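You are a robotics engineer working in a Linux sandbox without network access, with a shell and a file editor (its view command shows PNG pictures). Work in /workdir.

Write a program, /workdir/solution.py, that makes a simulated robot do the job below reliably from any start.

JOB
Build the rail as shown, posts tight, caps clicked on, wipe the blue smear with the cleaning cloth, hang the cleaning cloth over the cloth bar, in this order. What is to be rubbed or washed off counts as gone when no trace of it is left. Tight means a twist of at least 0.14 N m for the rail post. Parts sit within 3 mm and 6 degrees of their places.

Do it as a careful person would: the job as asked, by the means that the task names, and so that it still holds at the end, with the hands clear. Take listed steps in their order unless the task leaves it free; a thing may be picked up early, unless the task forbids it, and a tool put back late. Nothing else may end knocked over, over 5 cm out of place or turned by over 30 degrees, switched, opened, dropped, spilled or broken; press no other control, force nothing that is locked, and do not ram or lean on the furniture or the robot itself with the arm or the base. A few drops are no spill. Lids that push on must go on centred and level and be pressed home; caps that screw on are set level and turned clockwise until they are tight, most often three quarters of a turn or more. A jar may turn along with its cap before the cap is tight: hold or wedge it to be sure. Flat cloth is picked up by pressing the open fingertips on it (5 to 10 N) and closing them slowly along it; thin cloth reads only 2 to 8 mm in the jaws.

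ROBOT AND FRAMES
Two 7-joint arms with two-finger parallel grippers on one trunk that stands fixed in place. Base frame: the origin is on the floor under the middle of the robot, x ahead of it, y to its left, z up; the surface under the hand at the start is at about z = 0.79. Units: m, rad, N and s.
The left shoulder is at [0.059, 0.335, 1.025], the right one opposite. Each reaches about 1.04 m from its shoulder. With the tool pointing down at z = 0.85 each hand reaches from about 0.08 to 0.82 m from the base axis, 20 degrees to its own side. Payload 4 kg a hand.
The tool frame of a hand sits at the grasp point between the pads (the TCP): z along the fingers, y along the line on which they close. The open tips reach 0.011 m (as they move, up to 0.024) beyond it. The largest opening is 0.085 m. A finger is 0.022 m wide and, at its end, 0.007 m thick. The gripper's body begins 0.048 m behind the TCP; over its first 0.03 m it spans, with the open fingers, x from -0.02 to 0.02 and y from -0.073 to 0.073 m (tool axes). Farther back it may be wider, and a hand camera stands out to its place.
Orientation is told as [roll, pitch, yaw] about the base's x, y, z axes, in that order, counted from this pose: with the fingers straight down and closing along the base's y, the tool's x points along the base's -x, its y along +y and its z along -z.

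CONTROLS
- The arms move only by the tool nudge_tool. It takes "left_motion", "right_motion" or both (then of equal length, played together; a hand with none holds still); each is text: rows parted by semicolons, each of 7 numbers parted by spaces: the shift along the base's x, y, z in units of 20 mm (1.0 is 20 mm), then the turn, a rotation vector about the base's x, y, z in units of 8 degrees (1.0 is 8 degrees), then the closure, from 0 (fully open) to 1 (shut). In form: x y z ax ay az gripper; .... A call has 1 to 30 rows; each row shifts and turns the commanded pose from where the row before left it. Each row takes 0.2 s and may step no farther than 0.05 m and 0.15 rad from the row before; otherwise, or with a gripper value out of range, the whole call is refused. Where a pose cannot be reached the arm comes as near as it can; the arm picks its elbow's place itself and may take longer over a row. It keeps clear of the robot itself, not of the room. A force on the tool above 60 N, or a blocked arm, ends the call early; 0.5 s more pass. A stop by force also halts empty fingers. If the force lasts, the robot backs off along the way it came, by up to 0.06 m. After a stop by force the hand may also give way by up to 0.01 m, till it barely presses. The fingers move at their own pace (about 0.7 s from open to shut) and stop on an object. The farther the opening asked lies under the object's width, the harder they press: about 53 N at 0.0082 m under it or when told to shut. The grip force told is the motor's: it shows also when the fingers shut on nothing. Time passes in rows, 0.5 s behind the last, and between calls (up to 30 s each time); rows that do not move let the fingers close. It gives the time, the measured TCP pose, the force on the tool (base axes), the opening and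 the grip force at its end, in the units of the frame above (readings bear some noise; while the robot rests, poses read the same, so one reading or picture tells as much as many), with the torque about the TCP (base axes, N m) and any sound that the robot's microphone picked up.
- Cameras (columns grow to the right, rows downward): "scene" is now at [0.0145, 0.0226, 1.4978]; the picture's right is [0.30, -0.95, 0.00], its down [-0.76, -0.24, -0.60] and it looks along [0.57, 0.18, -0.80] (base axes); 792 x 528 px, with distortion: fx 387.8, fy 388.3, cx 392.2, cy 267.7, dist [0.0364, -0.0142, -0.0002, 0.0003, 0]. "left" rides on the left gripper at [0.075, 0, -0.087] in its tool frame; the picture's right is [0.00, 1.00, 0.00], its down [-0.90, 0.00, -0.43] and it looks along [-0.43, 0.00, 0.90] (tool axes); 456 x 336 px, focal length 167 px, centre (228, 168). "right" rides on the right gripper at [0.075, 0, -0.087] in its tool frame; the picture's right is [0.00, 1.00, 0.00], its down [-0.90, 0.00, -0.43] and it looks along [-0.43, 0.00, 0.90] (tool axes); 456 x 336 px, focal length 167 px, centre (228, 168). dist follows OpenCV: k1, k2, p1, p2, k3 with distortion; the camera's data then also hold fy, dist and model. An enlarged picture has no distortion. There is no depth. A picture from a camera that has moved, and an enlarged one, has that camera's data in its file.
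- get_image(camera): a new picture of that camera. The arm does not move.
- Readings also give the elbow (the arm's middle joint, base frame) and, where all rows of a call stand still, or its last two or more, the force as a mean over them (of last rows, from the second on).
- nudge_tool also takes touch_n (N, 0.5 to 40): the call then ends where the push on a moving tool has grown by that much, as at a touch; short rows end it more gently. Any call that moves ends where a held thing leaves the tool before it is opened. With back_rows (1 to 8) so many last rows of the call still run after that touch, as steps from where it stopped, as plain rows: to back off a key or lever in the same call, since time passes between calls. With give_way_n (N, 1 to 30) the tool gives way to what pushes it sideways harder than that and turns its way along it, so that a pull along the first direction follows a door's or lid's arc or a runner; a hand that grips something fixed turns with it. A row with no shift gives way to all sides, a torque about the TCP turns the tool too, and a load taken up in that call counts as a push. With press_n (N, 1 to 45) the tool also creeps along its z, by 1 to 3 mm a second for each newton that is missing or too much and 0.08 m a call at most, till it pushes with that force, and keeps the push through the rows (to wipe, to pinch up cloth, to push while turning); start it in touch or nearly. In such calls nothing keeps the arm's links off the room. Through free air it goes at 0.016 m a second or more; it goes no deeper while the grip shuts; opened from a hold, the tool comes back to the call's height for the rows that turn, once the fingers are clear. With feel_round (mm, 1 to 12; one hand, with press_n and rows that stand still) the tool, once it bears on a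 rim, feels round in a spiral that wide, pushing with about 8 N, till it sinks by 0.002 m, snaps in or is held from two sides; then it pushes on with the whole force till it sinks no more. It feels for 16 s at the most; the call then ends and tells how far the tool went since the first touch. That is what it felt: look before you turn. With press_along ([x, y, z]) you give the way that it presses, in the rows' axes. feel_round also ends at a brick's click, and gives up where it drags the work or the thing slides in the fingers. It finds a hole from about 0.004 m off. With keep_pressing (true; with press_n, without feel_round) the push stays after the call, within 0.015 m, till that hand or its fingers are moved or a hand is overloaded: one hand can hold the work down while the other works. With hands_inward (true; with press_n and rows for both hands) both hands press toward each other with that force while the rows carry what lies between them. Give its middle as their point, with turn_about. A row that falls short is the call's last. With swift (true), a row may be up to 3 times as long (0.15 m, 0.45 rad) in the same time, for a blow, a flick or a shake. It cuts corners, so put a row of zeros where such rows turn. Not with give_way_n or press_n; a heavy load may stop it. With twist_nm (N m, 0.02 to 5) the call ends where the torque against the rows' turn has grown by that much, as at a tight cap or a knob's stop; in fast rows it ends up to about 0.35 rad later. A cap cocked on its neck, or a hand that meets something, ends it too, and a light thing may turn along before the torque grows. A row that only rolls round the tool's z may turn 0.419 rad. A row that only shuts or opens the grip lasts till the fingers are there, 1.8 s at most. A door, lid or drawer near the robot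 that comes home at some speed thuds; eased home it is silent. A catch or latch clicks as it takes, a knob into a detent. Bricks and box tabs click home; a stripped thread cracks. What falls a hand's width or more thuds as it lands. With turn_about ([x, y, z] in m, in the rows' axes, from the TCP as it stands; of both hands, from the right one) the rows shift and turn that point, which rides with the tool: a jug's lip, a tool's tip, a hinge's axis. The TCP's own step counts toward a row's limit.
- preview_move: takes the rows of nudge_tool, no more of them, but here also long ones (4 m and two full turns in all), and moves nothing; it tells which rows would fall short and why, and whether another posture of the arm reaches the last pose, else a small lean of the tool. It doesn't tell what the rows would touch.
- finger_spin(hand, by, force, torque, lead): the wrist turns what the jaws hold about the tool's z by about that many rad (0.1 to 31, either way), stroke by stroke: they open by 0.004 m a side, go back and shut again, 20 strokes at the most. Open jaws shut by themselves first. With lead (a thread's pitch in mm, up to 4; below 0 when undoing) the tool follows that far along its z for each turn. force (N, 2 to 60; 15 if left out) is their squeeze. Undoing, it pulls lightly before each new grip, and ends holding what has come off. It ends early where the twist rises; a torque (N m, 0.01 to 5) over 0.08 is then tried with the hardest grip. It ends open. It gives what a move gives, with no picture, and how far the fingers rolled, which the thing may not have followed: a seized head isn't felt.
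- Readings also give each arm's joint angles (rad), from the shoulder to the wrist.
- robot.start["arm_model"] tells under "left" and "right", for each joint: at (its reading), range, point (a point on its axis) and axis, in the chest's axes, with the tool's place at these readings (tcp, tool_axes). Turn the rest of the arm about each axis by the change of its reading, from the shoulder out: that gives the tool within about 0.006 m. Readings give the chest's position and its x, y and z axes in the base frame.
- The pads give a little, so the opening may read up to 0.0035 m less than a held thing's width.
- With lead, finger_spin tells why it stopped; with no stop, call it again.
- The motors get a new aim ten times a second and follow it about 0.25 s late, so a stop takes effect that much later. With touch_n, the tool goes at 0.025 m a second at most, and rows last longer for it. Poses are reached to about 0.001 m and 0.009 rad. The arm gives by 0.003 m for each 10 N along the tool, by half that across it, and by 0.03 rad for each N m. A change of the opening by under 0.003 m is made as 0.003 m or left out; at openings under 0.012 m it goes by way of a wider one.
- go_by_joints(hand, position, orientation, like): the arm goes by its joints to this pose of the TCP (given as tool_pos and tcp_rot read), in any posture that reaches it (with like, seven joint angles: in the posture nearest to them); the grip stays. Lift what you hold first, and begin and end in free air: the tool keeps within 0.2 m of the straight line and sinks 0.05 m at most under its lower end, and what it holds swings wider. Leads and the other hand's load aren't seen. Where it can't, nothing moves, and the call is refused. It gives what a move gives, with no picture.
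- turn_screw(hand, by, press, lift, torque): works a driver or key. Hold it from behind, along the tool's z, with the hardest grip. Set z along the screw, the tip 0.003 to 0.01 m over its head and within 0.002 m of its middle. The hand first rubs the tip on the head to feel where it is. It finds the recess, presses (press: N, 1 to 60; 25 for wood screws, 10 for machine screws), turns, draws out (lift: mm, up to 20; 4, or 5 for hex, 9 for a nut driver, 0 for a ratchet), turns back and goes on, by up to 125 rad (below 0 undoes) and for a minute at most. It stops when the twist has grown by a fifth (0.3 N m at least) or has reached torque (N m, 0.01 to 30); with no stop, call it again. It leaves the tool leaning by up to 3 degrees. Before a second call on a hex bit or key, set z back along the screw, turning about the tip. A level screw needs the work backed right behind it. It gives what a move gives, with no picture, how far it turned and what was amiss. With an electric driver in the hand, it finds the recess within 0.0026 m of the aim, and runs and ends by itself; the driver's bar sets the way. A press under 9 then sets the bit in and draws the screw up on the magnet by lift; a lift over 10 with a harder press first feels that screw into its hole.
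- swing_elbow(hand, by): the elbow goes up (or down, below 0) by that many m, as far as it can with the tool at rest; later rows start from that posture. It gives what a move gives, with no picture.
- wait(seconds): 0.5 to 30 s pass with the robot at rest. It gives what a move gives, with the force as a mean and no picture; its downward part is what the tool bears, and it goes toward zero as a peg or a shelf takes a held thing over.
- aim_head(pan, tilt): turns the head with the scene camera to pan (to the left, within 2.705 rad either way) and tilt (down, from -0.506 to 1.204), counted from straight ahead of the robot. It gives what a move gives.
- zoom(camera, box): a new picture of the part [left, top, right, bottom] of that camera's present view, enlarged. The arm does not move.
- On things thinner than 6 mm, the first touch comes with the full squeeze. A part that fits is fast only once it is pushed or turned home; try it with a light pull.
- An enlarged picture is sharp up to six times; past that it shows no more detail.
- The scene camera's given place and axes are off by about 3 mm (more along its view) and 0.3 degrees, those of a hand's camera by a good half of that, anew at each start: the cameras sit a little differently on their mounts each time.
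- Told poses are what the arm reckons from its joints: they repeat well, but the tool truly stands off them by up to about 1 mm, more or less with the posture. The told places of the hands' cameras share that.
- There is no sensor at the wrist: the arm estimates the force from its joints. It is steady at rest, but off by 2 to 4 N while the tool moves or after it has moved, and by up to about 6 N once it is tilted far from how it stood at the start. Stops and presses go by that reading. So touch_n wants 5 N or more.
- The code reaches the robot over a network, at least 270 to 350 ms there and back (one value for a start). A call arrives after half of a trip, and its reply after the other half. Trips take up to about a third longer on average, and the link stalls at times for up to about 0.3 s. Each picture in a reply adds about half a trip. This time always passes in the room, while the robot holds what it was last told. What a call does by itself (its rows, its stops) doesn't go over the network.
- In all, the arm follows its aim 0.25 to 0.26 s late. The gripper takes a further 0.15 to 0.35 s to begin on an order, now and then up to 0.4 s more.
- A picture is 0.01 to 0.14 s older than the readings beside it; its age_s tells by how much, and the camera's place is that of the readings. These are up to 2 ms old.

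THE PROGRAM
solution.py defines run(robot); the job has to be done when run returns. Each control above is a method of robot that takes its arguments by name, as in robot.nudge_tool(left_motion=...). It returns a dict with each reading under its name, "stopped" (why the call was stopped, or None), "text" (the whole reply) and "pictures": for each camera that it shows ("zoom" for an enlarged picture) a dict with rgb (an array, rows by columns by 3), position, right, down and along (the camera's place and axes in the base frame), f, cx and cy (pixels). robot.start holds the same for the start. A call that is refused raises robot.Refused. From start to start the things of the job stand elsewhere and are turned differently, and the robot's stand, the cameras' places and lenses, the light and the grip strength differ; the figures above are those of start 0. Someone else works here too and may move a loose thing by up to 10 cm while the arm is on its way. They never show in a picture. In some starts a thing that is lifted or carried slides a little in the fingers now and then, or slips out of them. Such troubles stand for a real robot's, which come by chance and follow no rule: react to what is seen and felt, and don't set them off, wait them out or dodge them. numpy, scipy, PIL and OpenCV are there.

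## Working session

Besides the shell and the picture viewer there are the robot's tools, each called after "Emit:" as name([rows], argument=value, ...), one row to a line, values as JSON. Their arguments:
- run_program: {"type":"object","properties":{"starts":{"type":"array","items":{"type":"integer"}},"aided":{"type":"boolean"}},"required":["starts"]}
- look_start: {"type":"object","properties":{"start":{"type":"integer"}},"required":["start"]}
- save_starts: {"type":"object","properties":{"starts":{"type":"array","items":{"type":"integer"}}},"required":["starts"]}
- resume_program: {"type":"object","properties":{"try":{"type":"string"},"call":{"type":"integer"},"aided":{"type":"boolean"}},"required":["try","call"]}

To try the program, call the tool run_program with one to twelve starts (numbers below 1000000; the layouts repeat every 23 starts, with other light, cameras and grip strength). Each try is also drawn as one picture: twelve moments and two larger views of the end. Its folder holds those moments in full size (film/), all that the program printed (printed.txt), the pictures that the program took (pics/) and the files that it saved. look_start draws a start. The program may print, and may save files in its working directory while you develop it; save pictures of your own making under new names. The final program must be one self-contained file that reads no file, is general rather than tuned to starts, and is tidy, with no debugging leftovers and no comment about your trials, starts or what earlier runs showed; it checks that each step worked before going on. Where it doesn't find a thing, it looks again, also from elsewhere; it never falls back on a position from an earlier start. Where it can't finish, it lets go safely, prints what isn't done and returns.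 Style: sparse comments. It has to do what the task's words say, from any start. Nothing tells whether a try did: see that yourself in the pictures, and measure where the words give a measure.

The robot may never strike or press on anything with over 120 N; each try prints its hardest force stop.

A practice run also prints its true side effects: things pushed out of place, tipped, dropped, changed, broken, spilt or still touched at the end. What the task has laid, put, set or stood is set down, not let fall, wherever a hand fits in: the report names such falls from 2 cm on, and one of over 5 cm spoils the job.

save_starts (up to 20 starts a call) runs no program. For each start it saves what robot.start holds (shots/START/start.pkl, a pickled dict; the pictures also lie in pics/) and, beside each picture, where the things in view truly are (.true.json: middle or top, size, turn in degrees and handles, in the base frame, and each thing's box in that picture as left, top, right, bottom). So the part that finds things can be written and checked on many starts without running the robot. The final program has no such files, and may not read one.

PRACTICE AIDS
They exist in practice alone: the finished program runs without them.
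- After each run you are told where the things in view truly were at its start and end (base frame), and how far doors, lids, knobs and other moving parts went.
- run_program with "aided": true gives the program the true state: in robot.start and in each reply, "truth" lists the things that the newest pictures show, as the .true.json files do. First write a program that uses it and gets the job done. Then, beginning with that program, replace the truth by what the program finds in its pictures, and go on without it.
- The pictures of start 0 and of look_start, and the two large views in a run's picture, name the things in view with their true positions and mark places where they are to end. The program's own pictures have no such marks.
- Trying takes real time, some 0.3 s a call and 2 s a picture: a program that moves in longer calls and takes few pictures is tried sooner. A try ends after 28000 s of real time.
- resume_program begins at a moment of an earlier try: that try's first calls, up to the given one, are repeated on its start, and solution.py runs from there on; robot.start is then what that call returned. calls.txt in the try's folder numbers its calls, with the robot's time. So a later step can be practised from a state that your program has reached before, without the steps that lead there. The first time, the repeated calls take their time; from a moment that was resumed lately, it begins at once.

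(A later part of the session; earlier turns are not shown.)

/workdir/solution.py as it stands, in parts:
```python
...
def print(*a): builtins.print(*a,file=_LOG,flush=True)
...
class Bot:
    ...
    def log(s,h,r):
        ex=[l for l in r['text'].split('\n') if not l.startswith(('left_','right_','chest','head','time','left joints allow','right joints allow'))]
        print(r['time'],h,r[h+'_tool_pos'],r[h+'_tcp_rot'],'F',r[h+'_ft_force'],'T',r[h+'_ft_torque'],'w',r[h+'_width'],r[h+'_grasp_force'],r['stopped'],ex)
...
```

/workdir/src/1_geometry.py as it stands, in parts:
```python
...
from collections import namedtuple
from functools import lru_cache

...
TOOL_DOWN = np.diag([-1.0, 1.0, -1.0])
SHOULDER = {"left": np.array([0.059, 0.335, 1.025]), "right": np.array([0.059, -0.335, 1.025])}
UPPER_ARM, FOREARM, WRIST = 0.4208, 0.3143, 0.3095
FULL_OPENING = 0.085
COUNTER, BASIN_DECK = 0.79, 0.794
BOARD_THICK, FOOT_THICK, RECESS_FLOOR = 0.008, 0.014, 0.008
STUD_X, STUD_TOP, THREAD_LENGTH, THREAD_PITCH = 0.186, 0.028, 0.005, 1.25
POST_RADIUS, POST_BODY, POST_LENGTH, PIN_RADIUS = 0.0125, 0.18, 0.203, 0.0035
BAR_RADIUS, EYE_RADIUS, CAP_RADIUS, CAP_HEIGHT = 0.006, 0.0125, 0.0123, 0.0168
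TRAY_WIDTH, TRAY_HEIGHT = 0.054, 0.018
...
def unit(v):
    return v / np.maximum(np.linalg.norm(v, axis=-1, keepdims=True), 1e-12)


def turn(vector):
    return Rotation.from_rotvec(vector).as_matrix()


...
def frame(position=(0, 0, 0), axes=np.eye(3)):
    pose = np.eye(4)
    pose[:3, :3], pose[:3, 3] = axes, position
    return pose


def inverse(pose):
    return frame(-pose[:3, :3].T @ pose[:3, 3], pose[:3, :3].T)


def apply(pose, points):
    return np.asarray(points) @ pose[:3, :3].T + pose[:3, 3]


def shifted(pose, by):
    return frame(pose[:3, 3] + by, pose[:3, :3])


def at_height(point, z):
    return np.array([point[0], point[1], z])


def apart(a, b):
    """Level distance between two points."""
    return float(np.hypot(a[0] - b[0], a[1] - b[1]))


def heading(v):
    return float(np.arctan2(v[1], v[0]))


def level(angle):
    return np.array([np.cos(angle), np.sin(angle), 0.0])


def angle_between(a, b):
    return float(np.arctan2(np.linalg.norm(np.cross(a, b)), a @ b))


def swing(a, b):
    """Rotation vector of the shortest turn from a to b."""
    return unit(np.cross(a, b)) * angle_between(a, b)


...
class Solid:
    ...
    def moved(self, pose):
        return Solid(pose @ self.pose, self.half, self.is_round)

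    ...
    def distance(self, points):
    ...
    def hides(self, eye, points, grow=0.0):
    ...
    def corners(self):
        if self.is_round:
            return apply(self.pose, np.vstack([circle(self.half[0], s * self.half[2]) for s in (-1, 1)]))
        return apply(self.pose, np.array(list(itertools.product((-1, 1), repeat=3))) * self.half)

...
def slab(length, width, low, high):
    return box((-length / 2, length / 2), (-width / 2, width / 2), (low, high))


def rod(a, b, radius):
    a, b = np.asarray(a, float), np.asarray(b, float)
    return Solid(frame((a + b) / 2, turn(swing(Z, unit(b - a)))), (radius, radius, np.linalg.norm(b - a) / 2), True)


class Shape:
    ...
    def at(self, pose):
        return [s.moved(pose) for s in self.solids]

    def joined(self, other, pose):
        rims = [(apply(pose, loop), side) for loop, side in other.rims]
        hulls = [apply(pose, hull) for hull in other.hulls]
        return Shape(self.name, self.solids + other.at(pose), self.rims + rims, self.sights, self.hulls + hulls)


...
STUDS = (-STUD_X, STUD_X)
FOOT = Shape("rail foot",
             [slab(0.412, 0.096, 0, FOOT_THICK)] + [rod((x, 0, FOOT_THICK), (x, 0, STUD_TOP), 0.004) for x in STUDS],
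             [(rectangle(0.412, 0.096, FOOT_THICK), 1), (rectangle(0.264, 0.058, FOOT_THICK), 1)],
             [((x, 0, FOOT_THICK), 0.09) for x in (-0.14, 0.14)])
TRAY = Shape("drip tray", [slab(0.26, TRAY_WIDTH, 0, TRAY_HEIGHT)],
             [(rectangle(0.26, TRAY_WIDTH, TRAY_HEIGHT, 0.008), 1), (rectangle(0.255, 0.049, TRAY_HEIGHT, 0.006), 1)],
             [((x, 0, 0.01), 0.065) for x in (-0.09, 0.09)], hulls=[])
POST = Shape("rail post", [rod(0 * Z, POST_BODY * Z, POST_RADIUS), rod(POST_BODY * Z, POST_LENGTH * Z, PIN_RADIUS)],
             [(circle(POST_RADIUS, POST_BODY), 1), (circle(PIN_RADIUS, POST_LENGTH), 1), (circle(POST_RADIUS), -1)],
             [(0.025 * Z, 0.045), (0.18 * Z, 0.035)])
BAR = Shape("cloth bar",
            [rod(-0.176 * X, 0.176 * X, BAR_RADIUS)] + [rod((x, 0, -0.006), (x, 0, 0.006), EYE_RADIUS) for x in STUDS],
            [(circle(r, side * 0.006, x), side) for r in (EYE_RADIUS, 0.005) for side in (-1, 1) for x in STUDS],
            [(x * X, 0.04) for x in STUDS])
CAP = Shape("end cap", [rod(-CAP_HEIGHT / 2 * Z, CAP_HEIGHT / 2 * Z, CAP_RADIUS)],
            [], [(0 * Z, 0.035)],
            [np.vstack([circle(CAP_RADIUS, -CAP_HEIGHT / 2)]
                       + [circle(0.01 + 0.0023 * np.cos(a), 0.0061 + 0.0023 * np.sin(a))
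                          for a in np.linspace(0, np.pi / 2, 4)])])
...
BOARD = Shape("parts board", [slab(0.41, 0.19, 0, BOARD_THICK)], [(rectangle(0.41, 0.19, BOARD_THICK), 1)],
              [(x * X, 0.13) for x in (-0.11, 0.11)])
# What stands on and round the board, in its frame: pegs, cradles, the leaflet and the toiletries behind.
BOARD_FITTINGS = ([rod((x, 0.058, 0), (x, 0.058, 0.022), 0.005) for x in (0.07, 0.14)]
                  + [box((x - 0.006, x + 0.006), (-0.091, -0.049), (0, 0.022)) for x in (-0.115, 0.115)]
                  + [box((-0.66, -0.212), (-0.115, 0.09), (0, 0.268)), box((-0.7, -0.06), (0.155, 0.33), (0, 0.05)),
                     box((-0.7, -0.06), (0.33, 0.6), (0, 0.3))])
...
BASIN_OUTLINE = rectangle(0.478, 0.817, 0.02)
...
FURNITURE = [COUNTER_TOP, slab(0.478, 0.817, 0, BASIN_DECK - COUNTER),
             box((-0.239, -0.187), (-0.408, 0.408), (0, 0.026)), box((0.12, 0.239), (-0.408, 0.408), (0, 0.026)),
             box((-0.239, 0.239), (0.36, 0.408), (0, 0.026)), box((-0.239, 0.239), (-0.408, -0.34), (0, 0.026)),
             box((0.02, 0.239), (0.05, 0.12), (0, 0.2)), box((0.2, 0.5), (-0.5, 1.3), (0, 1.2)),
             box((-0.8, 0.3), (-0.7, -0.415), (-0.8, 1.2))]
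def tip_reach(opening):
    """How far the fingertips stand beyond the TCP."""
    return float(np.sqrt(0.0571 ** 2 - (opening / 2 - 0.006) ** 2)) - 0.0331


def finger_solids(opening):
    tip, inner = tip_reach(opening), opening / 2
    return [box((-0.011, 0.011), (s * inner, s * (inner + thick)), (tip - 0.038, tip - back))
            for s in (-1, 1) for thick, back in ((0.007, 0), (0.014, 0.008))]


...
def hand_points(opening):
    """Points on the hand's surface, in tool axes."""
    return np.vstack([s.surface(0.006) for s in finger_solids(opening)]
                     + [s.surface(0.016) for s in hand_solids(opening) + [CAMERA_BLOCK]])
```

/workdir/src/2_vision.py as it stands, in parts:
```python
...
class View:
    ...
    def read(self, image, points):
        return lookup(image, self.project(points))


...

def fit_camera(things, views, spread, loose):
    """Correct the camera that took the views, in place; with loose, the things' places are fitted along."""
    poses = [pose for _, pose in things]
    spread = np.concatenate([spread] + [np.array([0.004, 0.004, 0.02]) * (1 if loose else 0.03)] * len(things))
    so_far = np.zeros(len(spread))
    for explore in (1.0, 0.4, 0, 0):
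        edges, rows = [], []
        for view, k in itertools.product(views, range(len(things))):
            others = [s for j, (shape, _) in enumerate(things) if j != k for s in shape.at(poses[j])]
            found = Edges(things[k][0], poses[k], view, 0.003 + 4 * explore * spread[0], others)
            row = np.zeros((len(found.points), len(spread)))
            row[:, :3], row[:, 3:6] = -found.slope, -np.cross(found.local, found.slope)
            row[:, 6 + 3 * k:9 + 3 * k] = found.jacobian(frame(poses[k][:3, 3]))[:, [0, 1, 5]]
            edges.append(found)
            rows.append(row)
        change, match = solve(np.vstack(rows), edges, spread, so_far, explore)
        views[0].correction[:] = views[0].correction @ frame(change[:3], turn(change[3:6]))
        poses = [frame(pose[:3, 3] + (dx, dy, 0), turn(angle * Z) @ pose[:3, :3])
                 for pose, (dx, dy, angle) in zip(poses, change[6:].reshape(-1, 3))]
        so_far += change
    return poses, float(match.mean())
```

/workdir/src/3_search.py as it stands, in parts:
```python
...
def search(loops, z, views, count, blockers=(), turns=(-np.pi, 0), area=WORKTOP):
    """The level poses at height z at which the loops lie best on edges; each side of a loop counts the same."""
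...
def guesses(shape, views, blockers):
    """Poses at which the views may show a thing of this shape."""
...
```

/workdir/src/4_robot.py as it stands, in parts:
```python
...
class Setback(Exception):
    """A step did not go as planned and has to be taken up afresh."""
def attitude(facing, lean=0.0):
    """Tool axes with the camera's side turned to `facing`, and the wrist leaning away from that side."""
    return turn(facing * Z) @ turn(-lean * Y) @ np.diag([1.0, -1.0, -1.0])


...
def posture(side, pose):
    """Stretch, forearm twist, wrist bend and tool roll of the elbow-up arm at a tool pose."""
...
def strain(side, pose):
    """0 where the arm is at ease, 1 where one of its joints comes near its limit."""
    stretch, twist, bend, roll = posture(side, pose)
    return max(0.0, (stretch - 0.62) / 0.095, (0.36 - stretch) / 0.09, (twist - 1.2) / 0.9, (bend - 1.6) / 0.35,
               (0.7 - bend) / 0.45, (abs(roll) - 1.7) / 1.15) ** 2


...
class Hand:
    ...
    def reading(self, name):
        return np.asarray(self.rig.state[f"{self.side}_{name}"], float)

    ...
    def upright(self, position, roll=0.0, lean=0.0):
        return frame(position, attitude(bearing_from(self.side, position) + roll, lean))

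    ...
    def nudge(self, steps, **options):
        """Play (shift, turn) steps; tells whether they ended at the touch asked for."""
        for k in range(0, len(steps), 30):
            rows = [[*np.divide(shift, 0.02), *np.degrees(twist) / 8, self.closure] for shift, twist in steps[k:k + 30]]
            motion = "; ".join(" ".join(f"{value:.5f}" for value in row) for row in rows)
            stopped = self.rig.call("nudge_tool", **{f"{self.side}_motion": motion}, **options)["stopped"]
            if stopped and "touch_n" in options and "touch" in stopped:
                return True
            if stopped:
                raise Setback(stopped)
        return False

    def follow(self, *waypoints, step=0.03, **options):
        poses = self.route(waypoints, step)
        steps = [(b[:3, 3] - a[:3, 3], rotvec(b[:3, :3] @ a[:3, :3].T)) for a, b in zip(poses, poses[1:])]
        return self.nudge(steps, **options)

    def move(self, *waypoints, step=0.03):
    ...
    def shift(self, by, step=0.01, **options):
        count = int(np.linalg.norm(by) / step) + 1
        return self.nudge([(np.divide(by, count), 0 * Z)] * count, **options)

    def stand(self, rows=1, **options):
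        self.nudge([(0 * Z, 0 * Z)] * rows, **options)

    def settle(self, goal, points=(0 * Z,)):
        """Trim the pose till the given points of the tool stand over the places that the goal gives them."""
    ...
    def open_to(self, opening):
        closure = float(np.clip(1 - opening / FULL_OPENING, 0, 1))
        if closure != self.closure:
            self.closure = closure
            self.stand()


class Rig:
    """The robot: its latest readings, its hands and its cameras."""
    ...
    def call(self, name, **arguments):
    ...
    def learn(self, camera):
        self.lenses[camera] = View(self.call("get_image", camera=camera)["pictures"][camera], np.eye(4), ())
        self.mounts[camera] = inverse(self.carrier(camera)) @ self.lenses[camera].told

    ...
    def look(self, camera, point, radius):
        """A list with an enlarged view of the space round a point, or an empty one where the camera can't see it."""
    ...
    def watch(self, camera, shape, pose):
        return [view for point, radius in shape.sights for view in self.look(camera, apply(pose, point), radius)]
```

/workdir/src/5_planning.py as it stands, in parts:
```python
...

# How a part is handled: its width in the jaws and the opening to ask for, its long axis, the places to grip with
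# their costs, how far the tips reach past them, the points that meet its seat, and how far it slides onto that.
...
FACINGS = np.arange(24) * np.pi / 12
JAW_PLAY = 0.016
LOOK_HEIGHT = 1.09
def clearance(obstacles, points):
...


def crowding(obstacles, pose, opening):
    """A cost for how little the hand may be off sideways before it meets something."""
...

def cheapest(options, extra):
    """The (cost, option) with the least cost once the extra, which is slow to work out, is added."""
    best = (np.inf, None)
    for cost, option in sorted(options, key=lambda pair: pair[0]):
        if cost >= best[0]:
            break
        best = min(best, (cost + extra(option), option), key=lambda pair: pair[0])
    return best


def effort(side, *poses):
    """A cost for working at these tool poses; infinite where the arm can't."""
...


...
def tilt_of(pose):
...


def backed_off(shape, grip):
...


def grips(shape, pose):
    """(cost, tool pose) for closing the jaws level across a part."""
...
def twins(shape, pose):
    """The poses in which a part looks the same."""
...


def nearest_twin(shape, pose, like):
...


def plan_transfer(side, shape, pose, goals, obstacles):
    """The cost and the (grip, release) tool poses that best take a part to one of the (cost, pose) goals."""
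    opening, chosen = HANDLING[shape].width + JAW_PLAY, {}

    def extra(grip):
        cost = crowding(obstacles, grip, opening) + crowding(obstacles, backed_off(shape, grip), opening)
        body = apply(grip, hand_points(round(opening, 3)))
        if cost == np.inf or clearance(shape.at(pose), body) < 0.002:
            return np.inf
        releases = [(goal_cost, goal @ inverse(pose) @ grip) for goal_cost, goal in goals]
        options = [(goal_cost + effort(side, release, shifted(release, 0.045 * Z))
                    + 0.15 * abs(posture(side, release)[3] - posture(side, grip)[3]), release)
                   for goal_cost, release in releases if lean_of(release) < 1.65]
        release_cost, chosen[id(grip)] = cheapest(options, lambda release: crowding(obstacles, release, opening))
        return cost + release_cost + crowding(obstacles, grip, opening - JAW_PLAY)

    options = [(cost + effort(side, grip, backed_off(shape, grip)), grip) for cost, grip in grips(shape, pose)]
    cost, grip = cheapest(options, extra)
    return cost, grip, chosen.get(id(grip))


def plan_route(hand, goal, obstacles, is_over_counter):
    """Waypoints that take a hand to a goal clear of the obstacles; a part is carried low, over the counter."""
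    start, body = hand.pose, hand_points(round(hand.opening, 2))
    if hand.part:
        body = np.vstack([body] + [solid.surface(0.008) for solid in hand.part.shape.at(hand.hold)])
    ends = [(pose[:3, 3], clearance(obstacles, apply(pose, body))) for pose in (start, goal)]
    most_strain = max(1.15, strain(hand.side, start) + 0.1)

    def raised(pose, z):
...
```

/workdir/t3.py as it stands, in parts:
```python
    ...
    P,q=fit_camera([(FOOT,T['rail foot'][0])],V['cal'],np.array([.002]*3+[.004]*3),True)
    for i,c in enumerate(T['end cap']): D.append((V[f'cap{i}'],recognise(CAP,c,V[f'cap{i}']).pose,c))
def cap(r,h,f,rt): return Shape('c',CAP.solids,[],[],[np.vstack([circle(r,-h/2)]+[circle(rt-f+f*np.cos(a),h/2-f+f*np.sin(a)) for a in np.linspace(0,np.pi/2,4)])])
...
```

```bash
cd /workdir && sed -i 's/if stopped and "touch_n" in options and "touch" in stopped:/if stopped and "as was asked" in stopped:/' src/4_robot.py && python3 - <<'E'
s=open('src/5_planning.py').read()
a=s.index('def plan_transfer');b=s.index('def plan_route')
s=s[:a]+'''def plan_release(side, shape, grip, hold, goals, obstacles):
    """The (cost, tool pose) that best brings a part, held so in the tool, to one of the (cost, pose) goals."""
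    options, roll = [], posture(side, grip)[3]
    for cost, goal in goals:
        release = goal @ inverse(hold)
        if release[2, 2] < 0.1:
            cost += effort(side, release, shifted(release, 0.045 * Z)) + 0.15 * abs(posture(side, release)[3] - roll)
            options.append((cost, release))
    return cheapest(options, lambda release: crowding(obstacles, release, HANDLING[shape].width + JAW_PLAY))


def plan_grip(side, shape, pose, goals_for, obstacles):
    """The (cost, tool pose) of the best grip on a part; goals_for tells where it may go in a given hold."""
    width = HANDLING[shape].width

    def extra(grip):
        cost, hold = crowding(obstacles, grip, width + JAW_PLAY), inverse(grip) @ pose
        if cost == np.inf or clearance(shape.at(hold), hand_points(round(width + JAW_PLAY, 3))) < 0.002:
            return np.inf
        cost += crowding(obstacles, grip, width) + crowding(obstacles, backed_off(shape, grip), width + JAW_PLAY)
        return cost + plan_release(side, shape, grip, hold, goals_for(hold), obstacles)[0]

    return cheapest([(cost + effort(side, grip, backed_off(shape, grip)), grip) for cost, grip in grips(shape, pose)],
                    extra, enough=25)


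'''+s[b:]
s=s.replace('''def cheapest(options, extra):''','''def cheapest(options, extra, enough=np.inf):''')
s=s.replace('''        if cost >= best[0]:
            break
        best = min(best, (cost + extra(option), option), key=lambda pair: pair[0])
''','''        if cost >= best[0] or enough <= 0:
            break
        cost += extra(option)
        enough -= cost < np.inf
        if cost < best[0]:
            best = (cost, option)
''')
open('src/5_planning.py','w').write(s)
E
cat > src/6_place.py <<'E'


# ---------------------------------------------------------------- the workplace and what is known of it

SURE = 0.4
ON_THE_COUNTER = (0.004, 0.004, 0, 0, 0, 0.02)
CAMERA_DOUBT = np.array([0.002] * 3 + [0.004] * 3)


class Part:
    """A part of the rail: its seat on the foot, where it was last seen, and how far it is fitted."""

    def __init__(self, shape, seat):
        self.shape, self.seat = shape, frame(seat)
        self.pose = None
        self.seated = self.fast = False


class Workplace:
    def __init__(self, rig):
        self.rig, self.hand = rig, rig.hands["left"]
        self.foot = self.board = self.basin = None
        bar_z = FOOT_THICK + POST_BODY + BAR_RADIUS
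        self.posts = [Part(POST, (-x, 0, FOOT_THICK)) for x in STUDS]
        self.bar = Part(BAR, bar_z * Z)
        caps = [Part(CAP, (-x, 0, bar_z + BAR_RADIUS + CAP_HEIGHT / 2)) for x in STUDS]
        self.parts = [Part(TRAY, RECESS_FLOOR * Z)] + self.posts + [self.bar] + caps

    # ---- the model

    def things(self, *but):
        """Solids of the foot and of the parts, in a hand or not."""
        solids = FOOT.at(self.foot)
        for part in self.parts:
            if part not in but and part.pose is not None:
                solids += part.shape.at(self.hand.pose @ self.hand.hold if part is self.hand.part else part.pose)
        return solids

    def obstacles(self, *but):
        if self.basin is None:
            return []
        fixed = [s.moved(self.basin) for s in FURNITURE] + [s.moved(self.board) for s in BOARD_FITTINGS]
        return fixed + BOARD.at(self.board) + self.things(*but)

    def is_over_counter(self, point, margin=0.04):
        top, basin = (s.moved(self.basin) for s in FURNITURE[:2])
        return top.distance(at_height(point, 0.65)) < -margin and basin.distance(at_height(point, COUNTER)) > margin / 4

    def set_foot(self, pose):
        for part in self.parts:
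            if part.seated:
                part.pose = pose @ inverse(self.foot) @ part.pose
        self.foot = pose

    # ---- moving about

    def home(self, hand):
        return hand.upright(SHOULDER[hand.side] * (1, 0.95, 1) + (0.36, 0, 0.105))

    def travel(self, goal):
        hand = self.hand
        other = [solid for other in self.rig.hands.values() if other is not hand for solid in other.solids()]
        hand.move(*plan_route(hand, goal, self.obstacles(hand.part) + other, self.is_over_counter))
        if abs(np.cross(unit(apply(goal, -WRIST * Z) - SHOULDER[hand.side]), Z) @ (hand.reading("elbow") - SHOULDER[hand.side])) > 0.12:
            self.rig.call("swing_elbow", hand=hand.side, by=0.3)

    def park(self):
        """Take the working hand out of the way of the other one and of the head's view."""
        hand = self.hand
        if hand.pose[2, 3] < 1.3:
            self.travel(self.home(hand))
            if hand.side == "right":
                hand.move(hand.upright(SHOULDER["right"] + (0.42, 0.015, 0.53), lean=1.3))

    def use(self, side):
        if side != self.hand.side:
            self.park()
            self.hand = self.rig.hands[side]
        if self.hand.pose[2, 3] > 1.3:
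            self.hand.move(self.home(self.hand))
        return self.hand

    def use_for(self, point):
        """Go on with the working hand if it stands upright over this point with ease, else with the better one."""
        strains = {side: strain(side, hand.upright(point)) for side, hand in self.rig.hands.items()}
        return self.use(self.hand.side if strains[self.hand.side] < 0.3 else min(strains, key=strains.get))

    def get_ready(self):
        """Bring both arms into the elbow-up posture, with the wrists in the middle of their range."""
        for side in ("right", "left"):
            hand = self.hand = self.rig.hands[side]
            home = self.home(hand)
            hand.shift(max(home[2, 3] - hand.pose[2, 3], 0) * Z, step=0.03)
            self.rig.call("go_by_joints", hand=side, position=home[:3, 3].tolist(), like=[0, 0.2, 0, 1.5, 0, 1.5, 0],
                          orientation=Rotation.from_matrix(home[:3, :3] @ TOOL_DOWN).as_euler("xyz").tolist())
            self.park()

    # ---- looking

    def wide_view(self):
        camera = self.rig.mounts["scene"]
        return self.rig.look("scene", apply(camera, Z), 2.0)

    def find_flat(self, shape, views, **where):
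        for guess in search([loop for loop, _ in shape.rims], COUNTER, views, 3, **where):
            found = fit(shape, guess, self.rig.watch("scene", shape, guess), ON_THE_COUNTER)
            if found.quality > SURE:
                return found.pose
        raise Setback(f"the {shape.name} is not to be seen")

    def survey(self):
        """Find the foot, the board and the basin, and true up the three cameras on them."""
        views = self.wide_view()
        self.foot = self.find_flat(FOOT, views)
        self.board = self.find_flat(BOARD, views, blockers=[slab(0.43, 0.11, 0, 0.02).moved(self.foot)])
        self.basin = search([BASIN_OUTLINE], COUNTER, views, 1, turns=(-0.1, 0.1), area=((0.55, 1.1), (-0.5, 0.3)))[0]
        for post, peg in zip(self.posts, PEGS):
            post.pose = self.board @ frame(at_height(peg, BOARD_THICK))
        for side in ("right", "left"):
            hand, views = self.use(side), []
            for z, roll in ((1.03, -0.6), (0.92, -1.7), (0.92, 0.0), (0.92, 1.7), (1.03, 0.9)):
                self.travel(hand.upright(at_height(apply(self.foot, -0.05 * np.sign(SHOULDER[side][1]) * X), z), roll))
                views += [view for x in (-0.09, 0.09) for view in self.rig.look(side, apply(self.foot, x * X), 0.11)]
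            (foot,), quality = fit_camera([(FOOT, self.foot)], views, CAMERA_DOUBT, loose=True)
            if quality < 0.55:
                self.rig.corrections[side][:] = np.eye(4)
                raise Setback(f"the {side} camera's views of the foot don't agree")
            self.foot = foot
        self.park()
        self.board = fit(BOARD, self.board, self.rig.watch("left", BOARD, self.board), ON_THE_COUNTER).pose
        known = [(FOOT, self.foot), (BOARD, self.board)]
        fit_camera(known, [view for thing in known for view in self.rig.watch("scene", *thing)], 2 * CAMERA_DOUBT)

    def viewpoint(self, target, views, blockers):
        """A pose from which the working hand's camera sees a point from a new side."""
        hand, options = self.hand, []
        offsets = [0 * X] + [radius * level(way) for radius in (0.08, 0.16, 0.24) for way in FACINGS[::2]]
        for offset, roll in itertools.product(offsets, (0.0, -0.8, 0.8, -1.6, 1.6)):
            pose = hand.upright(at_height(target + offset, LOOK_HEIGHT), roll)
            camera = pose @ self.rig.mounts[hand.side]
            right, down, depth = apply(inverse(camera), target)
            if abs(right) < 0.8 * depth and -0.7 * depth < down < 0.15 * depth:
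                news = min([0.75] + [angle_between(camera[:3, 3] - target, view.eye - target) for view in views])
                way = apart(pose[:3, 3], hand.pose[:3, 3]) + 0.1 * angle_between(pose[:3, 0], hand.pose[:3, 0])
                options.append((effort(hand.side, pose) + way + 2 * depth - 2.5 * news, pose))

        def extra(pose):
            eye = (pose @ self.rig.mounts[hand.side])[:3, 3]
            hidden = any(solid.hides(eye, target, 0.008) for solid in blockers if solid.distance(target) > 0.02)
            return 3.0 * hidden + crowding(obstacles, pose, FULL_OPENING)

        obstacles = self.obstacles()
        pose = cheapest(options, extra)[1]
        if pose is None:
            raise Setback("there is no place to look from")
        return pose

    def inspect(self, part, guess):
        """Look at a guessed pose from several sides, and take the part to be there if its shape fits."""
        shape, blockers = part.shape, self.things(part)
        middle = apply(guess, shape.middle)
        if apart(middle, SHOULDER[self.hand.side]) > 0.65:
            self.use_for(at_height(middle, LOOK_HEIGHT))
        views = self.rig.watch("scene", shape, guess)
        for _ in range(2):
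            self.travel(self.viewpoint(middle, views, self.obstacles(part)))
            views += self.rig.watch(self.hand.side, shape, guess)
        found = recognise(shape, guess, views, blockers)
        if found.quality > SURE:
            part.pose = found.pose
        return found.quality > SURE

    def overview(self):
        rig, side = self.rig, self.hand.side
        below = apply(self.hand.pose, (0.02, 0, 0.3))
        views = [view for y in (-0.1, 0.42) for view in rig.look("scene", (self.basin[0, 3] - 0.33, y, COUNTER), 0.26)]
        return views + [view for y in (-0.13, 0.13) for view in rig.look(side, below + y * self.hand.pose[:3, 1], 0.18)]

    def candidates(self, part, views):
        """Guesses for a part that lie over the counter, apart from the known things, and fit fairly well."""
        known, found = self.things(part), []
        for guess in guesses(part.shape, views, known):
            middle = apply(guess, part.shape.middle)
            if self.is_over_counter(middle, -0.012) and clearance(known, middle[None]) > 0.003:
                spread = (0.004, 0.004, 0.004) + ((0.3, 0.3, 0) if part.shape is CAP else (0.02, 0.02, 0.02))
                rough = fit(part.shape, guess, views, spread, blockers=known)
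                if rough.quality > 0.6 * SURE:
                    found.append(rough)
        return sorted(found, key=lambda rough: -rough.quality) if part.shape is CAP else found

    def locate(self, part):
        """Measure a loose part where it was last seen; if it is gone, search from one place after another."""
        if part.pose is not None and self.inspect(part, part.pose):
            return
        part.pose, tried = None, []
        for spot in (self.board[:3, 3], apply(self.board, 0.25 * X), self.foot[:3, 3], apply(self.board, -0.12 * X)):
            hand = self.use_for(at_height(spot, 1.1))
            self.travel(hand.upright(at_height(spot, 1.1)))
            for rough in self.candidates(part, self.overview())[:4]:
                if all(np.abs(rough.pose - pose)[:3, 3].max() > 0.008 for pose in tried):
                    tried.append(rough.pose)
                    if self.inspect(part, rough.pose):
                        return
        raise Setback(f"the {part.shape.name} is not to be found")

    def take_stock(self):
        views = self.overview()
        for part in self.parts:
            if part.pose is None:
                part.pose = next((rough.pose for rough in self.candidates(part, views)), None)

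    def rail_shape(self):
        shape = FOOT
        for post in self.posts:
            if post.fast:
                shape = shape.joined(POST, post.seat)
        return shape

    def rail_blockers(self):
        return self.things(*(post for post in self.posts if post.fast))[len(FOOT.solids):]

    def track_rail(self, near, views=()):
        """Measure the rail with the working hand's camera, round a point of it; find it again if it was moved."""
        below = at_height(near, COUNTER + FOOT_THICK)
        views = list(views) + self.rig.look(self.hand.side, below, 0.08 if apart(near, self.foot[:3, 3]) > 0.1 else 0.2)
        found = fit(self.rail_shape(), self.foot, views, (0.003, 0.003, 0, 0, 0, 0.012), frame(below), self.rail_blockers())
        if found.quality < SURE:
            self.set_foot(self.find_flat(FOOT, self.wide_view()))
            raise Setback("the rail is not where it was")
        self.set_foot(found.pose)

    def measure_hold(self):
        """Measure the part in the working hand, and its seat on the rail."""
        hand, shape = self.hand, self.hand.part.shape
        held, pads = hand.pose @ hand.hold, hand.pose @ frame(0.012 * Z)
        views = self.rig.watch(hand.side, shape, held) or self.rig.look(hand.side, apply(pads, 0.04 * X), 0.06)
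        self.track_rail((self.foot @ hand.part.seat)[:3, 3], views if shape is CAP else ())
        if shape is not CAP:
            from_head = self.rig.watch("scene", shape, held)
            if shape is BAR:
                fit_camera([(self.rail_shape(), self.foot)], from_head + self.rig.watch("scene", FOOT, self.foot),
                           CAMERA_DOUBT / 2)
            views += from_head
        for doubt in (1, 3):
            spread = np.multiply(HANDLING[shape].play, (doubt, 1, doubt, 1, doubt, 1))
            found = fit(shape, held, views, spread, pads, self.things(hand.part))
            if found.quality > SURE:
                hand.hold = inverse(hand.pose) @ found.pose
                return
        raise Setback(f"the {shape.name} is not seen well in the hand")
E
cat > src/7_build.py <<'E'


# ---------------------------------------------------------------- building the rail

TOUCH = 6.0
POST_TORQUE = 0.25


class Builder:
    def __init__(self, place):
        self.place, self.rig = place, place.rig

    def entry_pose(self, part):
        """Where a part comes to rest before it is screwed or pressed home."""
        return shifted(self.place.foot @ part.seat, {POST: THREAD_LENGTH, CAP: 0.002}.get(part.shape, 0.0) * Z)

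    def seats(self, part):
        return [(0.0, pose) for pose in twins(part.shape, self.entry_pose(part))]

    def cap_rests(self, hold):
        """Poses on the board from which a cap so held settles top up, or failing that stays on its side."""
        in_hand = np.arctan2(hold[0, 2], -hold[2, 2])
        leans = [(lean, 3 * abs(in_hand - lean)) for lean in np.clip(in_hand, (-0.4, -0.6), (0.8, 0.95))
                 if abs(in_hand - lean) < 0.7]
        if not leans:
            leans = [(in_hand - np.sign(in_hand) * np.pi / 2, 4.0)]
        rests = []
        for (lean, cost), x, facing in itertools.product(set(leans), (-0.05, 0.0, 0.04), FACINGS[::2]):
            axes = attitude(facing, lean)
            lowest = min((apply(hold, CAP.corners) @ axes[2]).min(),
                         min((s.corners() @ axes[2]).min() for s in finger_solids(2 * CAP_RADIUS)) - 0.0015)
            rests.append((cost, frame(apply(self.place.board, (x, 0, BOARD_THICK - lowest)), axes) @ hold))
        return rests

    def pick(self, part, goals_for):
        place, shape, how = self.place, part.shape, HANDLING[part.shape]
        for side in ("left", "right"):
            grip = plan_grip(side, shape, part.pose, goals_for, place.obstacles(part))[1]
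            if grip is not None:
                break
        else:
            raise Setback(f"no hand can get a grip on the {shape.name}")
        hand, hold = place.use(side), inverse(grip) @ part.pose
        hand.open_to(how.width + JAW_PLAY)
        place.travel(backed_off(shape, grip))
        views = self.rig.watch(side, shape, part.pose) or self.rig.look(side, apply(grip, 0.04 * X), 0.06)
        if shape in (TRAY, BAR):
            views += self.rig.watch("scene", shape, part.pose)
        found = fit(shape, part.pose, views, (0.002, 0.002, 0.0003, 0, 0, 0.005), blockers=place.things(part))
        if found.quality < 0.8 * SURE or np.abs(found.pose - part.pose)[:3, 3].max() > 0.004:
            raise Setback(f"the {shape.name} is not where it was")
        grip = found.pose @ inverse(hold)
        if hand.follow(backed_off(shape, grip), grip, step=0.005, touch_n=TOUCH + 3):
            raise Setback(f"the fingers met something on their way to the {shape.name}")
        hand.settle(grip)
        hand.open_to(how.squeeze)
        if abs(hand.opening - how.width) > 0.0035 or hand.reading("grasp_force") < 5:
            raise Setback(f"the jaws did not close on the {shape.name}")
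        hand.part, hand.hold = part, centred(shape, inverse(hand.pose) @ found.pose)
        hand.shift(0.035 * Z, step=0.007)

    def bring_over(self, goals, height):
        hand = self.place.hand
        release = plan_release(hand.side, hand.part.shape, hand.pose, hand.hold, goals, self.place.obstacles(hand.part))[1]
        if release is None:
            raise Setback(f"the {hand.part.shape.name} can't be set down as it is held")
        self.place.travel(shifted(release, height * Z))

    def let_go(self):
        hand = self.place.hand
        part, hand.part = hand.part, None
        part.pose = hand.pose @ hand.hold
        hand.open_to(HANDLING[part.shape].width + JAW_PLAY)
        hand.move(backed_off(part.shape, hand.pose), step=0.012)

    def set_down(self, goals):
        self.bring_over(goals, 0.03)
        self.place.hand.shift(-0.033 * Z, step=0.002, touch_n=TOUCH)
        self.let_go()

    def misfit(self, lift=0.0):
        """The tool pose that seats the held part, lifted so far, and how far the part's mouths are from there."""
        hand = self.place.hand
        seat = nearest_twin(hand.part.shape, self.entry_pose(hand.part), hand.pose @ hand.hold)
        goal, mouths = shifted(seat, lift * Z) @ inverse(hand.hold), apply(hand.hold, HANDLING[hand.part.shape].mouths)
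        return goal, apply(hand.pose, mouths) - apply(goal, mouths)

    def insert(self, part):
        hand, how = self.place.hand, HANDLING[part.shape]
        self.bring_over(self.seats(part), how.entry + 0.022)
        for _ in range(4):
            self.place.measure_hold()
            hover, miss = self.misfit(how.entry + 0.005)
            if np.abs(miss).max() > 0.04 or strain(hand.side, hover) > 1.2:
                raise Setback(f"the {part.shape.name} is far from its seat")
            hand.move(shifted(hover, max(miss[:, 2].min(), 0) * Z), hover, step=0.008)
            if np.abs(miss).max() < 0.003:
                break
        hand.settle(hover, apply(hand.hold, how.mouths))
        snaps = self.rig.snaps
        hand.shift(-(how.entry + 0.011) * Z, step=0.001, touch_n=TOUCH)
        self.place.measure_hold()
        miss = self.misfit()[1]
        if miss[:, 2].max() > min(0.55 * how.entry, 0.006) or np.abs(miss[:, :2]).max() > 0.004:
            raise Setback(f"the {part.shape.name} did not slide onto its seat")
        self.let_go()
        part.seated, part.fast = True, part.shape in (TRAY, BAR) or (part.shape is CAP and self.rig.snaps > snaps)

    def come_over(self, part, z, opening):
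        """Bring an upright hand over a seated part, check the part, and give the pose on its axis at this height."""
        place = self.place
        hand = place.use_for(at_height(part.pose[:3, 3], z + 0.06))
        hand.open_to(FULL_OPENING / 2)
        place.travel(hand.upright(at_height(part.pose[:3, 3], max(z + 0.03, 1.05))))
        self.height_over_seat(part)
        hand.open_to(opening)
        return frame(at_height((place.foot @ part.seat)[:3, 3], z), hand.upright(hand.pose[:3, 3])[:3, :3])

    def height_over_seat(self, part):
        place = self.place
        views = self.rig.watch(place.hand.side, part.shape, part.pose)
        place.track_rail(part.pose[:3, 3])
        seat = place.foot @ part.seat
        found = fit(part.shape, frame(at_height(seat[:3, 3], part.pose[2, 3])),
                    views + self.rig.watch("scene", part.shape, part.pose), (0.001, 0.001, 0.003, 0.01, 0.01, 0),
                    seat, place.things(part))
        if found.quality < 0.8 * SURE:
            part.seated = False
            raise Setback(f"the {part.shape.name} is not on its seat")
        part.pose = found.pose
        return found.pose[2, 3] - seat[2, 3]

    def tighten(self, post):
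        opening = 2 * POST_RADIUS + JAW_PLAY
        grip = self.come_over(post, post.pose[2, 3] + POST_BODY - 0.009, opening)
        hand = self.place.hand
        if hand.follow(frame(at_height(grip[:3, 3], hand.pose[2, 3]), grip[:3, :3]), grip, step=0.005, touch_n=TOUCH + 3):
            raise Setback("the fingers met something on their way to the rail post")
        hand.settle(grip)
        stopped = None
        for _ in range(4):
            stopped = stopped or self.rig.call("finger_spin", hand=hand.side, by=31, force=20, torque=POST_TORQUE,
                                               lead=THREAD_PITCH)["stopped"]
        hand.stand()
        above = at_height(grip[:3, 3], 1.05)
        hand.move(frame(above, hand.pose[:3, :3]), hand.upright(above), step=0.015)
        if self.height_over_seat(post) > THREAD_LENGTH / 2 or "torque asked" not in (stopped or ""):
            raise Setback("the rail post is not screwed home")
        post.fast = True

    def click(self, cap):
        hover = self.come_over(cap, cap.pose[2, 3] + CAP_HEIGHT / 2 + tip_reach(0) + 0.006, 0.0)
        hand, snaps = self.place.hand, self.rig.snaps
        hand.move(hover, step=0.01)
        hand.settle(hover)
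        hand.shift(-0.014 * Z, step=0.002, touch_n=TOUCH)
        for force in (30, 45):
            if self.rig.snaps == snaps:
                hand.stand(10, press_n=force)
        hand.move(shifted(hover, 0.03 * Z), step=0.01)
        if self.height_over_seat(cap) > 0.001 and self.rig.snaps == snaps:
            raise Setback("the end cap did not click")
        cap.fast = True

    def advance(self, part):
        """Do the next thing that this part needs."""
        if part.seated:
            (self.tighten if part.shape is POST else self.click)(part)
        elif self.place.hand.part:
            self.insert(part)
        else:
            self.place.locate(part)
            if part.shape is CAP and tilt_of(part.pose) > 0.13:
                self.pick(part, self.cap_rests)
                self.set_down(self.cap_rests(self.place.hand.hold))
            else:
                if part.shape is CAP:
                    part.pose = frame(part.pose[:3, 3])
                self.pick(part, lambda hold: self.seats(part))

    def recover(self):
        """After a setback, get the hand clear and find out whether it still holds its part."""
        hand = self.place.hand
        if hand.part and abs(hand.opening - HANDLING[hand.part.shape].width) > 0.0035:
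            hand.part.pose, hand.part = None, None
            self.rig.call("wait", seconds=2)
        if hand.part:
            hand.shift(0.03 * Z)
        else:
            hand.open_to(hand.opening + JAW_PLAY)
            hand.shift(-0.04 * hand.pose[:3, 2] * (hand.pose[2, 3] < 1.05))

    def build(self):
        for part in self.place.parts:
            persist(lambda: self.advance(part), lambda: part.fast, self.recover, tries=16)
E
cat > src/9_main.py <<'E'


# ---------------------------------------------------------------- the job

def persist(step, is_done, recover, tries):
    """Repeat a step till it is done, recovering from setbacks; raise the last of them if it never is."""
    last = Setback("it took too many tries")
    for _ in range(tries):
        if is_done():
            return
        try:
            step()
        except Setback as setback:
            last = setback
            with suppress(Setback):
                recover()
    if not is_done():
        raise last


def run(robot):
    place = Workplace(Rig(robot))
    place.get_ready()
    place.survey()
    place.take_stock()
    Builder(place).build()
    place.park()
E
python3 - <<'E'
s=open('src/1_geometry.py').read()
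s=s.replace("from functools","from contextlib import suppress\nfrom functools")
s=s.replace("BOARD_FITTINGS = ([rod((x, 0.058, 0), (x, 0.058, 0.022), 0.005) for x in (0.07, 0.14)]","PEGS = ((0.14, 0.058, 0), (0.07, 0.058, 0))\nBOARD_FITTINGS = ([rod(peg, at_height(peg, 0.022), 0.005) for peg in PEGS]")
open('src/1_geometry.py','w').write(s)
s=open('src/2_vision.py').read()
s=s.replace("def fit_camera(things, views, spread, loose):","def fit_camera(things, views, spread, loose=False):")
open('src/2_vision.py','w').write(s)
s=open('src/5_planning.py').read()
a=s.index('# How a part');b=s.index('LEANS =')
s=s[:a]+'''@dataclass
class Handling:
    width: float        # between the pads
    squeeze: float      # the opening to ask for
    axis: np.ndarray    # the jaws close across it
    spots: list         # (point, cost) of the places to grip
    depth: float        # how far the tips reach past the spot
    play: tuple         # how far it may shift and turn in the jaws, in tool axes
    mouths: list        # the points that have to meet its seat
    entry: float        # how far it slides onto the seat


HANDLING = {
    TRAY: Handling(TRAY_WIDTH, TRAY_WIDTH - 0.004, X, [((x, 0, 0.014), 25 * abs(x)) for x in np.linspace(-0.09, 0.09, 7)],
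                   0.0055, (0.003, 0.0005, 0.002, 0.01, 0.03, 0.005), [-0.13 * X, 0.13 * X], FOOT_THICK - RECESS_FLOOR),
    POST: Handling(2 * POST_RADIUS, 0.0, Z, [(0.16 * Z, 0.0), (0.135 * Z, 0.1)],
                   0.01, (0.002, 0.0005, 0.003, 0.005, 0.03, 0.005), [0 * Z], 0.009),
    BAR: Handling(2 * BAR_RADIUS, 0.0, X, [(x * X, 60 * abs(x)) for x in np.linspace(-0.04, 0.04, 5)],
                  0.012, (0.003, 0.0005, 0.002, 0.05, 0.02, 0.004), [(x, 0, -0.006) for x in STUDS], 0.023),
    CAP: Handling(2 * CAP_RADIUS, 0.0, Z, [(0 * Z, 0.0)],
                  0.0055, (0.002, 0.0005, 0.002, 0.02, 0.08, 0.02), [-CAP_HEIGHT / 2 * Z], 0.009),
}
'''+s[b:]
s=s.replace('def plan_release','''def centred(shape, hold):
    """A part's pose in the tool once the jaws have centred it and laid its axis along the pads."""
    axis, pads = hold[:3, :3] @ HANDLING[shape].axis, frame(0.012 * Z)
    hold = pads @ frame(axes=turn(swing(axis, axis * (1, 0, 1)))) @ inverse(pads) @ hold
    return shifted(hold, -apply(hold, shape.middle)[1] * Y)


def plan_release''')
open('src/5_planning.py','w').write(s)
s=open('src/1_geometry.py').read()
s=s.replace("from functools","from dataclasses import dataclass\nfrom functools")
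open('src/1_geometry.py','w').write(s)
E
cat > dev.py <<'E'


# ================================================================ DEV HARNESS
import pickle, time, traceback, sys, functools
np.set_printoptions(precision=4, suppress=True, linewidth=200)
_LOG = open('log.txt', 'w'); _G = {'n': 0, 'calls': 0, 'depth': 0}; _FITS = []; _VIEWS = []
def log(*a): print(f"[{_G['calls']} {_G['rig'].state['time'] if 'rig' in _G else 0:.0f}s]" + ' ' * _G['depth'], *a, file=_LOG, flush=True)
def ps(p): return 'None' if p is None else f"({p[0,3]*1000:.1f} {p[1,3]*1000:.1f} {p[2,3]*1000:.1f} yaw {np.degrees(heading(p[:3,0])):.1f} tilt {np.degrees(angle_between(p[:3,2],Z)):.1f})"
def _short(a):
    if isinstance(a, np.ndarray) and a.shape == (4, 4): return ps(a)
    if isinstance(a, Part): return a.shape.name
    if isinstance(a, Shape): return a.name
    if isinstance(a, Fit): return f"{ps(a.pose)} q={a.quality:.2f}"
    if isinstance(a, (float, np.floating)): return f"{a:.4f}"
    if isinstance(a, (str, int, bool, np.bool_)) or a is None: return str(a)
    if isinstance(a, np.ndarray) and a.size < 10: return str(a).replace('\n', '')
    if isinstance(a, (tuple, list)) and len(a) < 7: return '[' + ' '.join(_short(x) for x in a) + ']'
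    return '.'
def _trace(owner, name):
    f = owner[name] if isinstance(owner, dict) else getattr(owner, name)
    @functools.wraps(f)
    def g(*a, **k):
        log(name, *[x for x in map(_short, a) if x != '.']); _G['depth'] += 1; t = time.process_time()
        try:
            r = f(*a, **k)
            if r is not None: log('->', _short(r), f'cpu {time.process_time()-t:.1f}')
            return r
        finally: _G['depth'] -= 1
    if isinstance(owner, dict): owner[name] = g
    else: setattr(owner, name, g)
def _vid(v):
    if not hasattr(v, 'n'):
        v.n = len(_VIEWS); _VIEWS.append((cv2.imencode('.png', v.rgb)[1], v.told, v.f, v.centre, [(s.pose, s.half, s.is_round) for s in v.blockers]))
    return v.n, v.correction.copy()
_fit = fit
def fit(shape, pose, views, spread, about=None, blockers=(), **k):
    r = _fit(shape, pose, views, spread, about, blockers, **k); who = sys._getframe(1).f_code.co_name
    if who not in ('candidates', '<genexpr>', '<listcomp>', '<lambda>') and not (who == 'recognise' and shape is CAP):
        _FITS.append(dict(who=who, shape=shape.name, nsolids=len(shape.solids), pose=pose, views=[_vid(v) for v in views], spread=spread, about=about, blockers=[(s.pose, s.half, s.is_round) for s in blockers], out=r.pose, q=r.quality))
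        log(f'fit#{len(_FITS)-1} {who} {shape.name} v{len(views)} {ps(r.pose)} d={np.round((r.pose-pose)[:3,3]*1000,1)} q={r.quality:.2f}')
    return r
_recognise = recognise
def recognise(shape, guess, views, blockers=()):
    r = _recognise(shape, guess, views, blockers)
    if shape is CAP:
        _FITS.append(dict(who='recognise', shape=shape.name, nsolids=1, pose=guess, views=[_vid(v) for v in views], spread=None, about=None, blockers=[(s.pose, s.half, s.is_round) for s in blockers], out=r.pose, q=r.quality))
        log(f'fit#{len(_FITS)-1} recognise {shape.name} v{len(views)} {ps(r.pose)} q={r.quality:.2f}')
    return r
_call = Rig.call
def _logged(self, name, **k):
    _G['rig'] = self; r = _call(self, name, **k); _G['calls'] += 1
    if name not in ('zoom', 'get_image'):
        ex = [l for l in r['text'].split('\n') if l and not l.startswith(('left_', 'right_', 'chest', 'head', 'time', 'left joints allow', 'right joints allow', 'truth'))]
        h = k.get('hand') or ('left' if 'left_motion' in k else 'right'); H = self.hands[h]
        log(f"~ {name[:5]} {h[0]} {ps(H.pose)} F{H.reading('ft_force')} w{H.opening:.4f} g{H.reading('grasp_force')} q{np.round(H.reading('joint angles'),1)}", {a: b for a, b in k.items() if 'motion' not in a} or '')
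        for l in ex: log('!', l[:150])
    return r
Rig.call = _logged
def _init(self, *a): Exception.__init__(self, *a); log('SETBACK', *a)
Setback.__init__ = _init
for _n in ('survey', 'inspect', 'locate', 'candidates', 'park'): _trace(Workplace, _n)
for _n in ('pick', 'insert', 'set_down', 'let_go', 'tighten', 'click', 'recover', 'misfit', 'height_over_seat'): _trace(Builder, _n)
for _n in ('plan_grip', 'fit_camera'): _trace(globals(), _n)
_run = run
def run(robot):
    try: (globals().get('dev_run') or _run)(robot); log('FINISHED')
    except Exception: log('CRASH', traceback.format_exc())
    finally: pickle.dump((_VIEWS, _FITS), open('fits.pkl', 'wb'))
E
cat > mk <<'E'
#!/bin/bash
cd /workdir; cat src/[1-9]*.py "$@" > solution.py; python3 -m pyflakes solution.py 2>/dev/null | grep -v "redefinition\|imported but"; python3 -c "compile(open('solution.py').read(),'s','exec')"; wc -l solution.py
E
chmod +x mk; ./mk dev.py
```

```text
1462 solution.py
```

Emit:
run_program(starts=[0,4])

```text
start 0: the program ran to its end; ended at 836 s after 404 calls; force stops 0; side effects: none; picture: runs/015_start0/film.png
truly, at the start (base frame, m): rail foot middle [0.428, 0.052, 0.804], turned -82.0 degrees; cloth bar middle [0.33, 0.51, 0.814], turned -90.0 degrees; drip tray middle [0.394, 0.51, 0.807], turned -90.0 degrees; rail post middle [0.458, 0.44, 0.899], turned -90.0 degrees; end cap middle [0.482, 0.483, 0.806], turned -96.0 degrees; rail post middle [0.458, 0.37, 0.899], turned -90.0 degrees; end cap middle [0.286, 0.539, 0.798], turned 90.0 degrees; cleaning cloth middle [0.764, -0.301, 0.808], its own corners [[0.797, -0.313, 0.801], [0.784, -0.337, 0.812], [0.721, -0.325, 0.81], [0.714, -0.312, 0.798]], 15% lying open; blue smear middle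 [0.655, -0.285, 0.794], turned -90.0 degrees; parts board middle [0.4, 0.51, 0.801], turned -90.0 degrees
truly, at the end (base frame, m): rail foot middle [0.427, 0.052, 0.804], turned -82.0 degrees; cloth bar middle [0.427, 0.053, 0.99], turned 98.0 degrees; drip tray middle [0.427, 0.052, 0.807], turned 98.0 degrees; rail post middle [0.402, 0.236, 0.906], turned -125.0 degrees; end cap middle [0.453, -0.132, 1.005], turned 137.0 degrees; rail post middle [0.453, -0.132, 0.906], turned -139.0 degrees; end cap middle [0.402, 0.236, 1.005], turned 5.0 degrees; cleaning cloth middle [0.764, -0.301, 0.808], its own corners [[0.797, -0.313, 0.801], [0.784, -0.337, 0.812], [0.721, -0.325, 0.81], [0.714, -0.312, 0.798]], 15% lying open; blue smear middle [0.655, -0.285, 0.794], turned -90.0 degrees; parts board middle [0.4, 0.51, 0.801], turned -90.0 degrees; right mirror door middle [0.867, -0.17, 1.499], turned to 0.0 degrees (shut 0.0, open 105.0)
truly, parts that move: right mirror door turns from 0 (shut) to 105 (open) degrees: 0 at the start, 0 to 0 on the way, 0 at the end; flip plug turns from 0 (shut) to 90 (open) degrees: 90 at the start, 90 to 90 on the way, 90 at the end; top drawer slides from 0 (shut) to 420 (open) mm: 0 at the start, 0 to 0 on the way, 0 at the end; right cupboard door turns from 0 (shut) to 100 (open) degrees: 0 at the start, 0 to 0 on the way, 0 at the end; middle drawer slides from 0 (shut) to 420 (open) mm: 0 at the start, 0 to 0 on the way, 0 at the end

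start 4: the program ran to its end; ended at 863 s after 461 calls; force stops 0; side effects: none; picture: runs/015_start4/film.png
truly, at the start (base frame, m): rail foot middle [0.455, 0.046, 0.804], turned 87.0 degrees; cloth bar middle [0.38, 0.51, 0.814], turned -90.0 degrees; drip tray middle [0.441, 0.413, 0.807], turned 87.0 degrees; rail post middle [0.508, 0.44, 0.899], turned -90.0 degrees; end cap middle [0.335, 0.567, 0.798], turned -67.0 degrees; rail post middle [0.508, 0.37, 0.899], turned -90.0 degrees; end cap middle [0.509, 0.624, 0.806], turned 54.0 degrees; cleaning cloth middle [0.814, -0.301, 0.808], its own corners [[0.847, -0.313, 0.801], [0.834, -0.337, 0.812], [0.771, -0.325, 0.81], [0.764, -0.312, 0.798]], 15% lying open; blue smear middle [0.705, -0.285, 0.794], turned -90.0 degrees; parts board middle [0.45, 0.51, 0.801], turned -90.0 degrees
truly, at the end (base frame, m): rail foot middle [0.454, 0.046, 0.804], turned 87.0 degrees; cloth bar middle [0.455, 0.046, 0.99], turned -94.0 degrees; drip tray middle [0.454, 0.046, 0.807], turned 87.0 degrees; rail post middle [0.465, 0.232, 0.906], turned -121.0 degrees; end cap middle [0.465, 0.232, 1.005], turned -115.0 degrees; rail post middle [0.443, -0.14, 0.906], turned -137.0 degrees; end cap middle [0.443, -0.14, 1.005], turned -24.0 degrees; cleaning cloth middle [0.814, -0.301, 0.808], its own corners [[0.847, -0.313, 0.801], [0.834, -0.337, 0.812], [0.771, -0.325, 0.81], [0.764, -0.312, 0.798]], 15% lying open; blue smear middle [0.705, -0.285, 0.794], turned -90.0 degrees; parts board middle [0.45, 0.51, 0.801], turned -90.0 degrees
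truly, parts that move: top drawer slides from 0 (shut) to 420 (open) mm: 0 at the start, 0 to 0 on the way, 0 at the end; left cupboard door turns from 0 (shut) to 100 (open) degrees: 0 at the start, 0 to 0 on the way, 0 at the end; right cupboard door turns from 0 (shut) to 100 (open) degrees: 0 at the start, 0 to 0 on the way, 0 at the end; flip plug turns from 0 (shut) to 90 (open) degrees: 90 at the start, 90 to 90 on the way, 90 at the end; middle drawer slides from 0 (shut) to 420 (open) mm: 0 at the start, 0 to 0 on the way, 0 at the end; tap lever turns from 0 (shut) to 24 (open) degrees: -0 at the start, -0 to -0 on the way, -0 at the end
```

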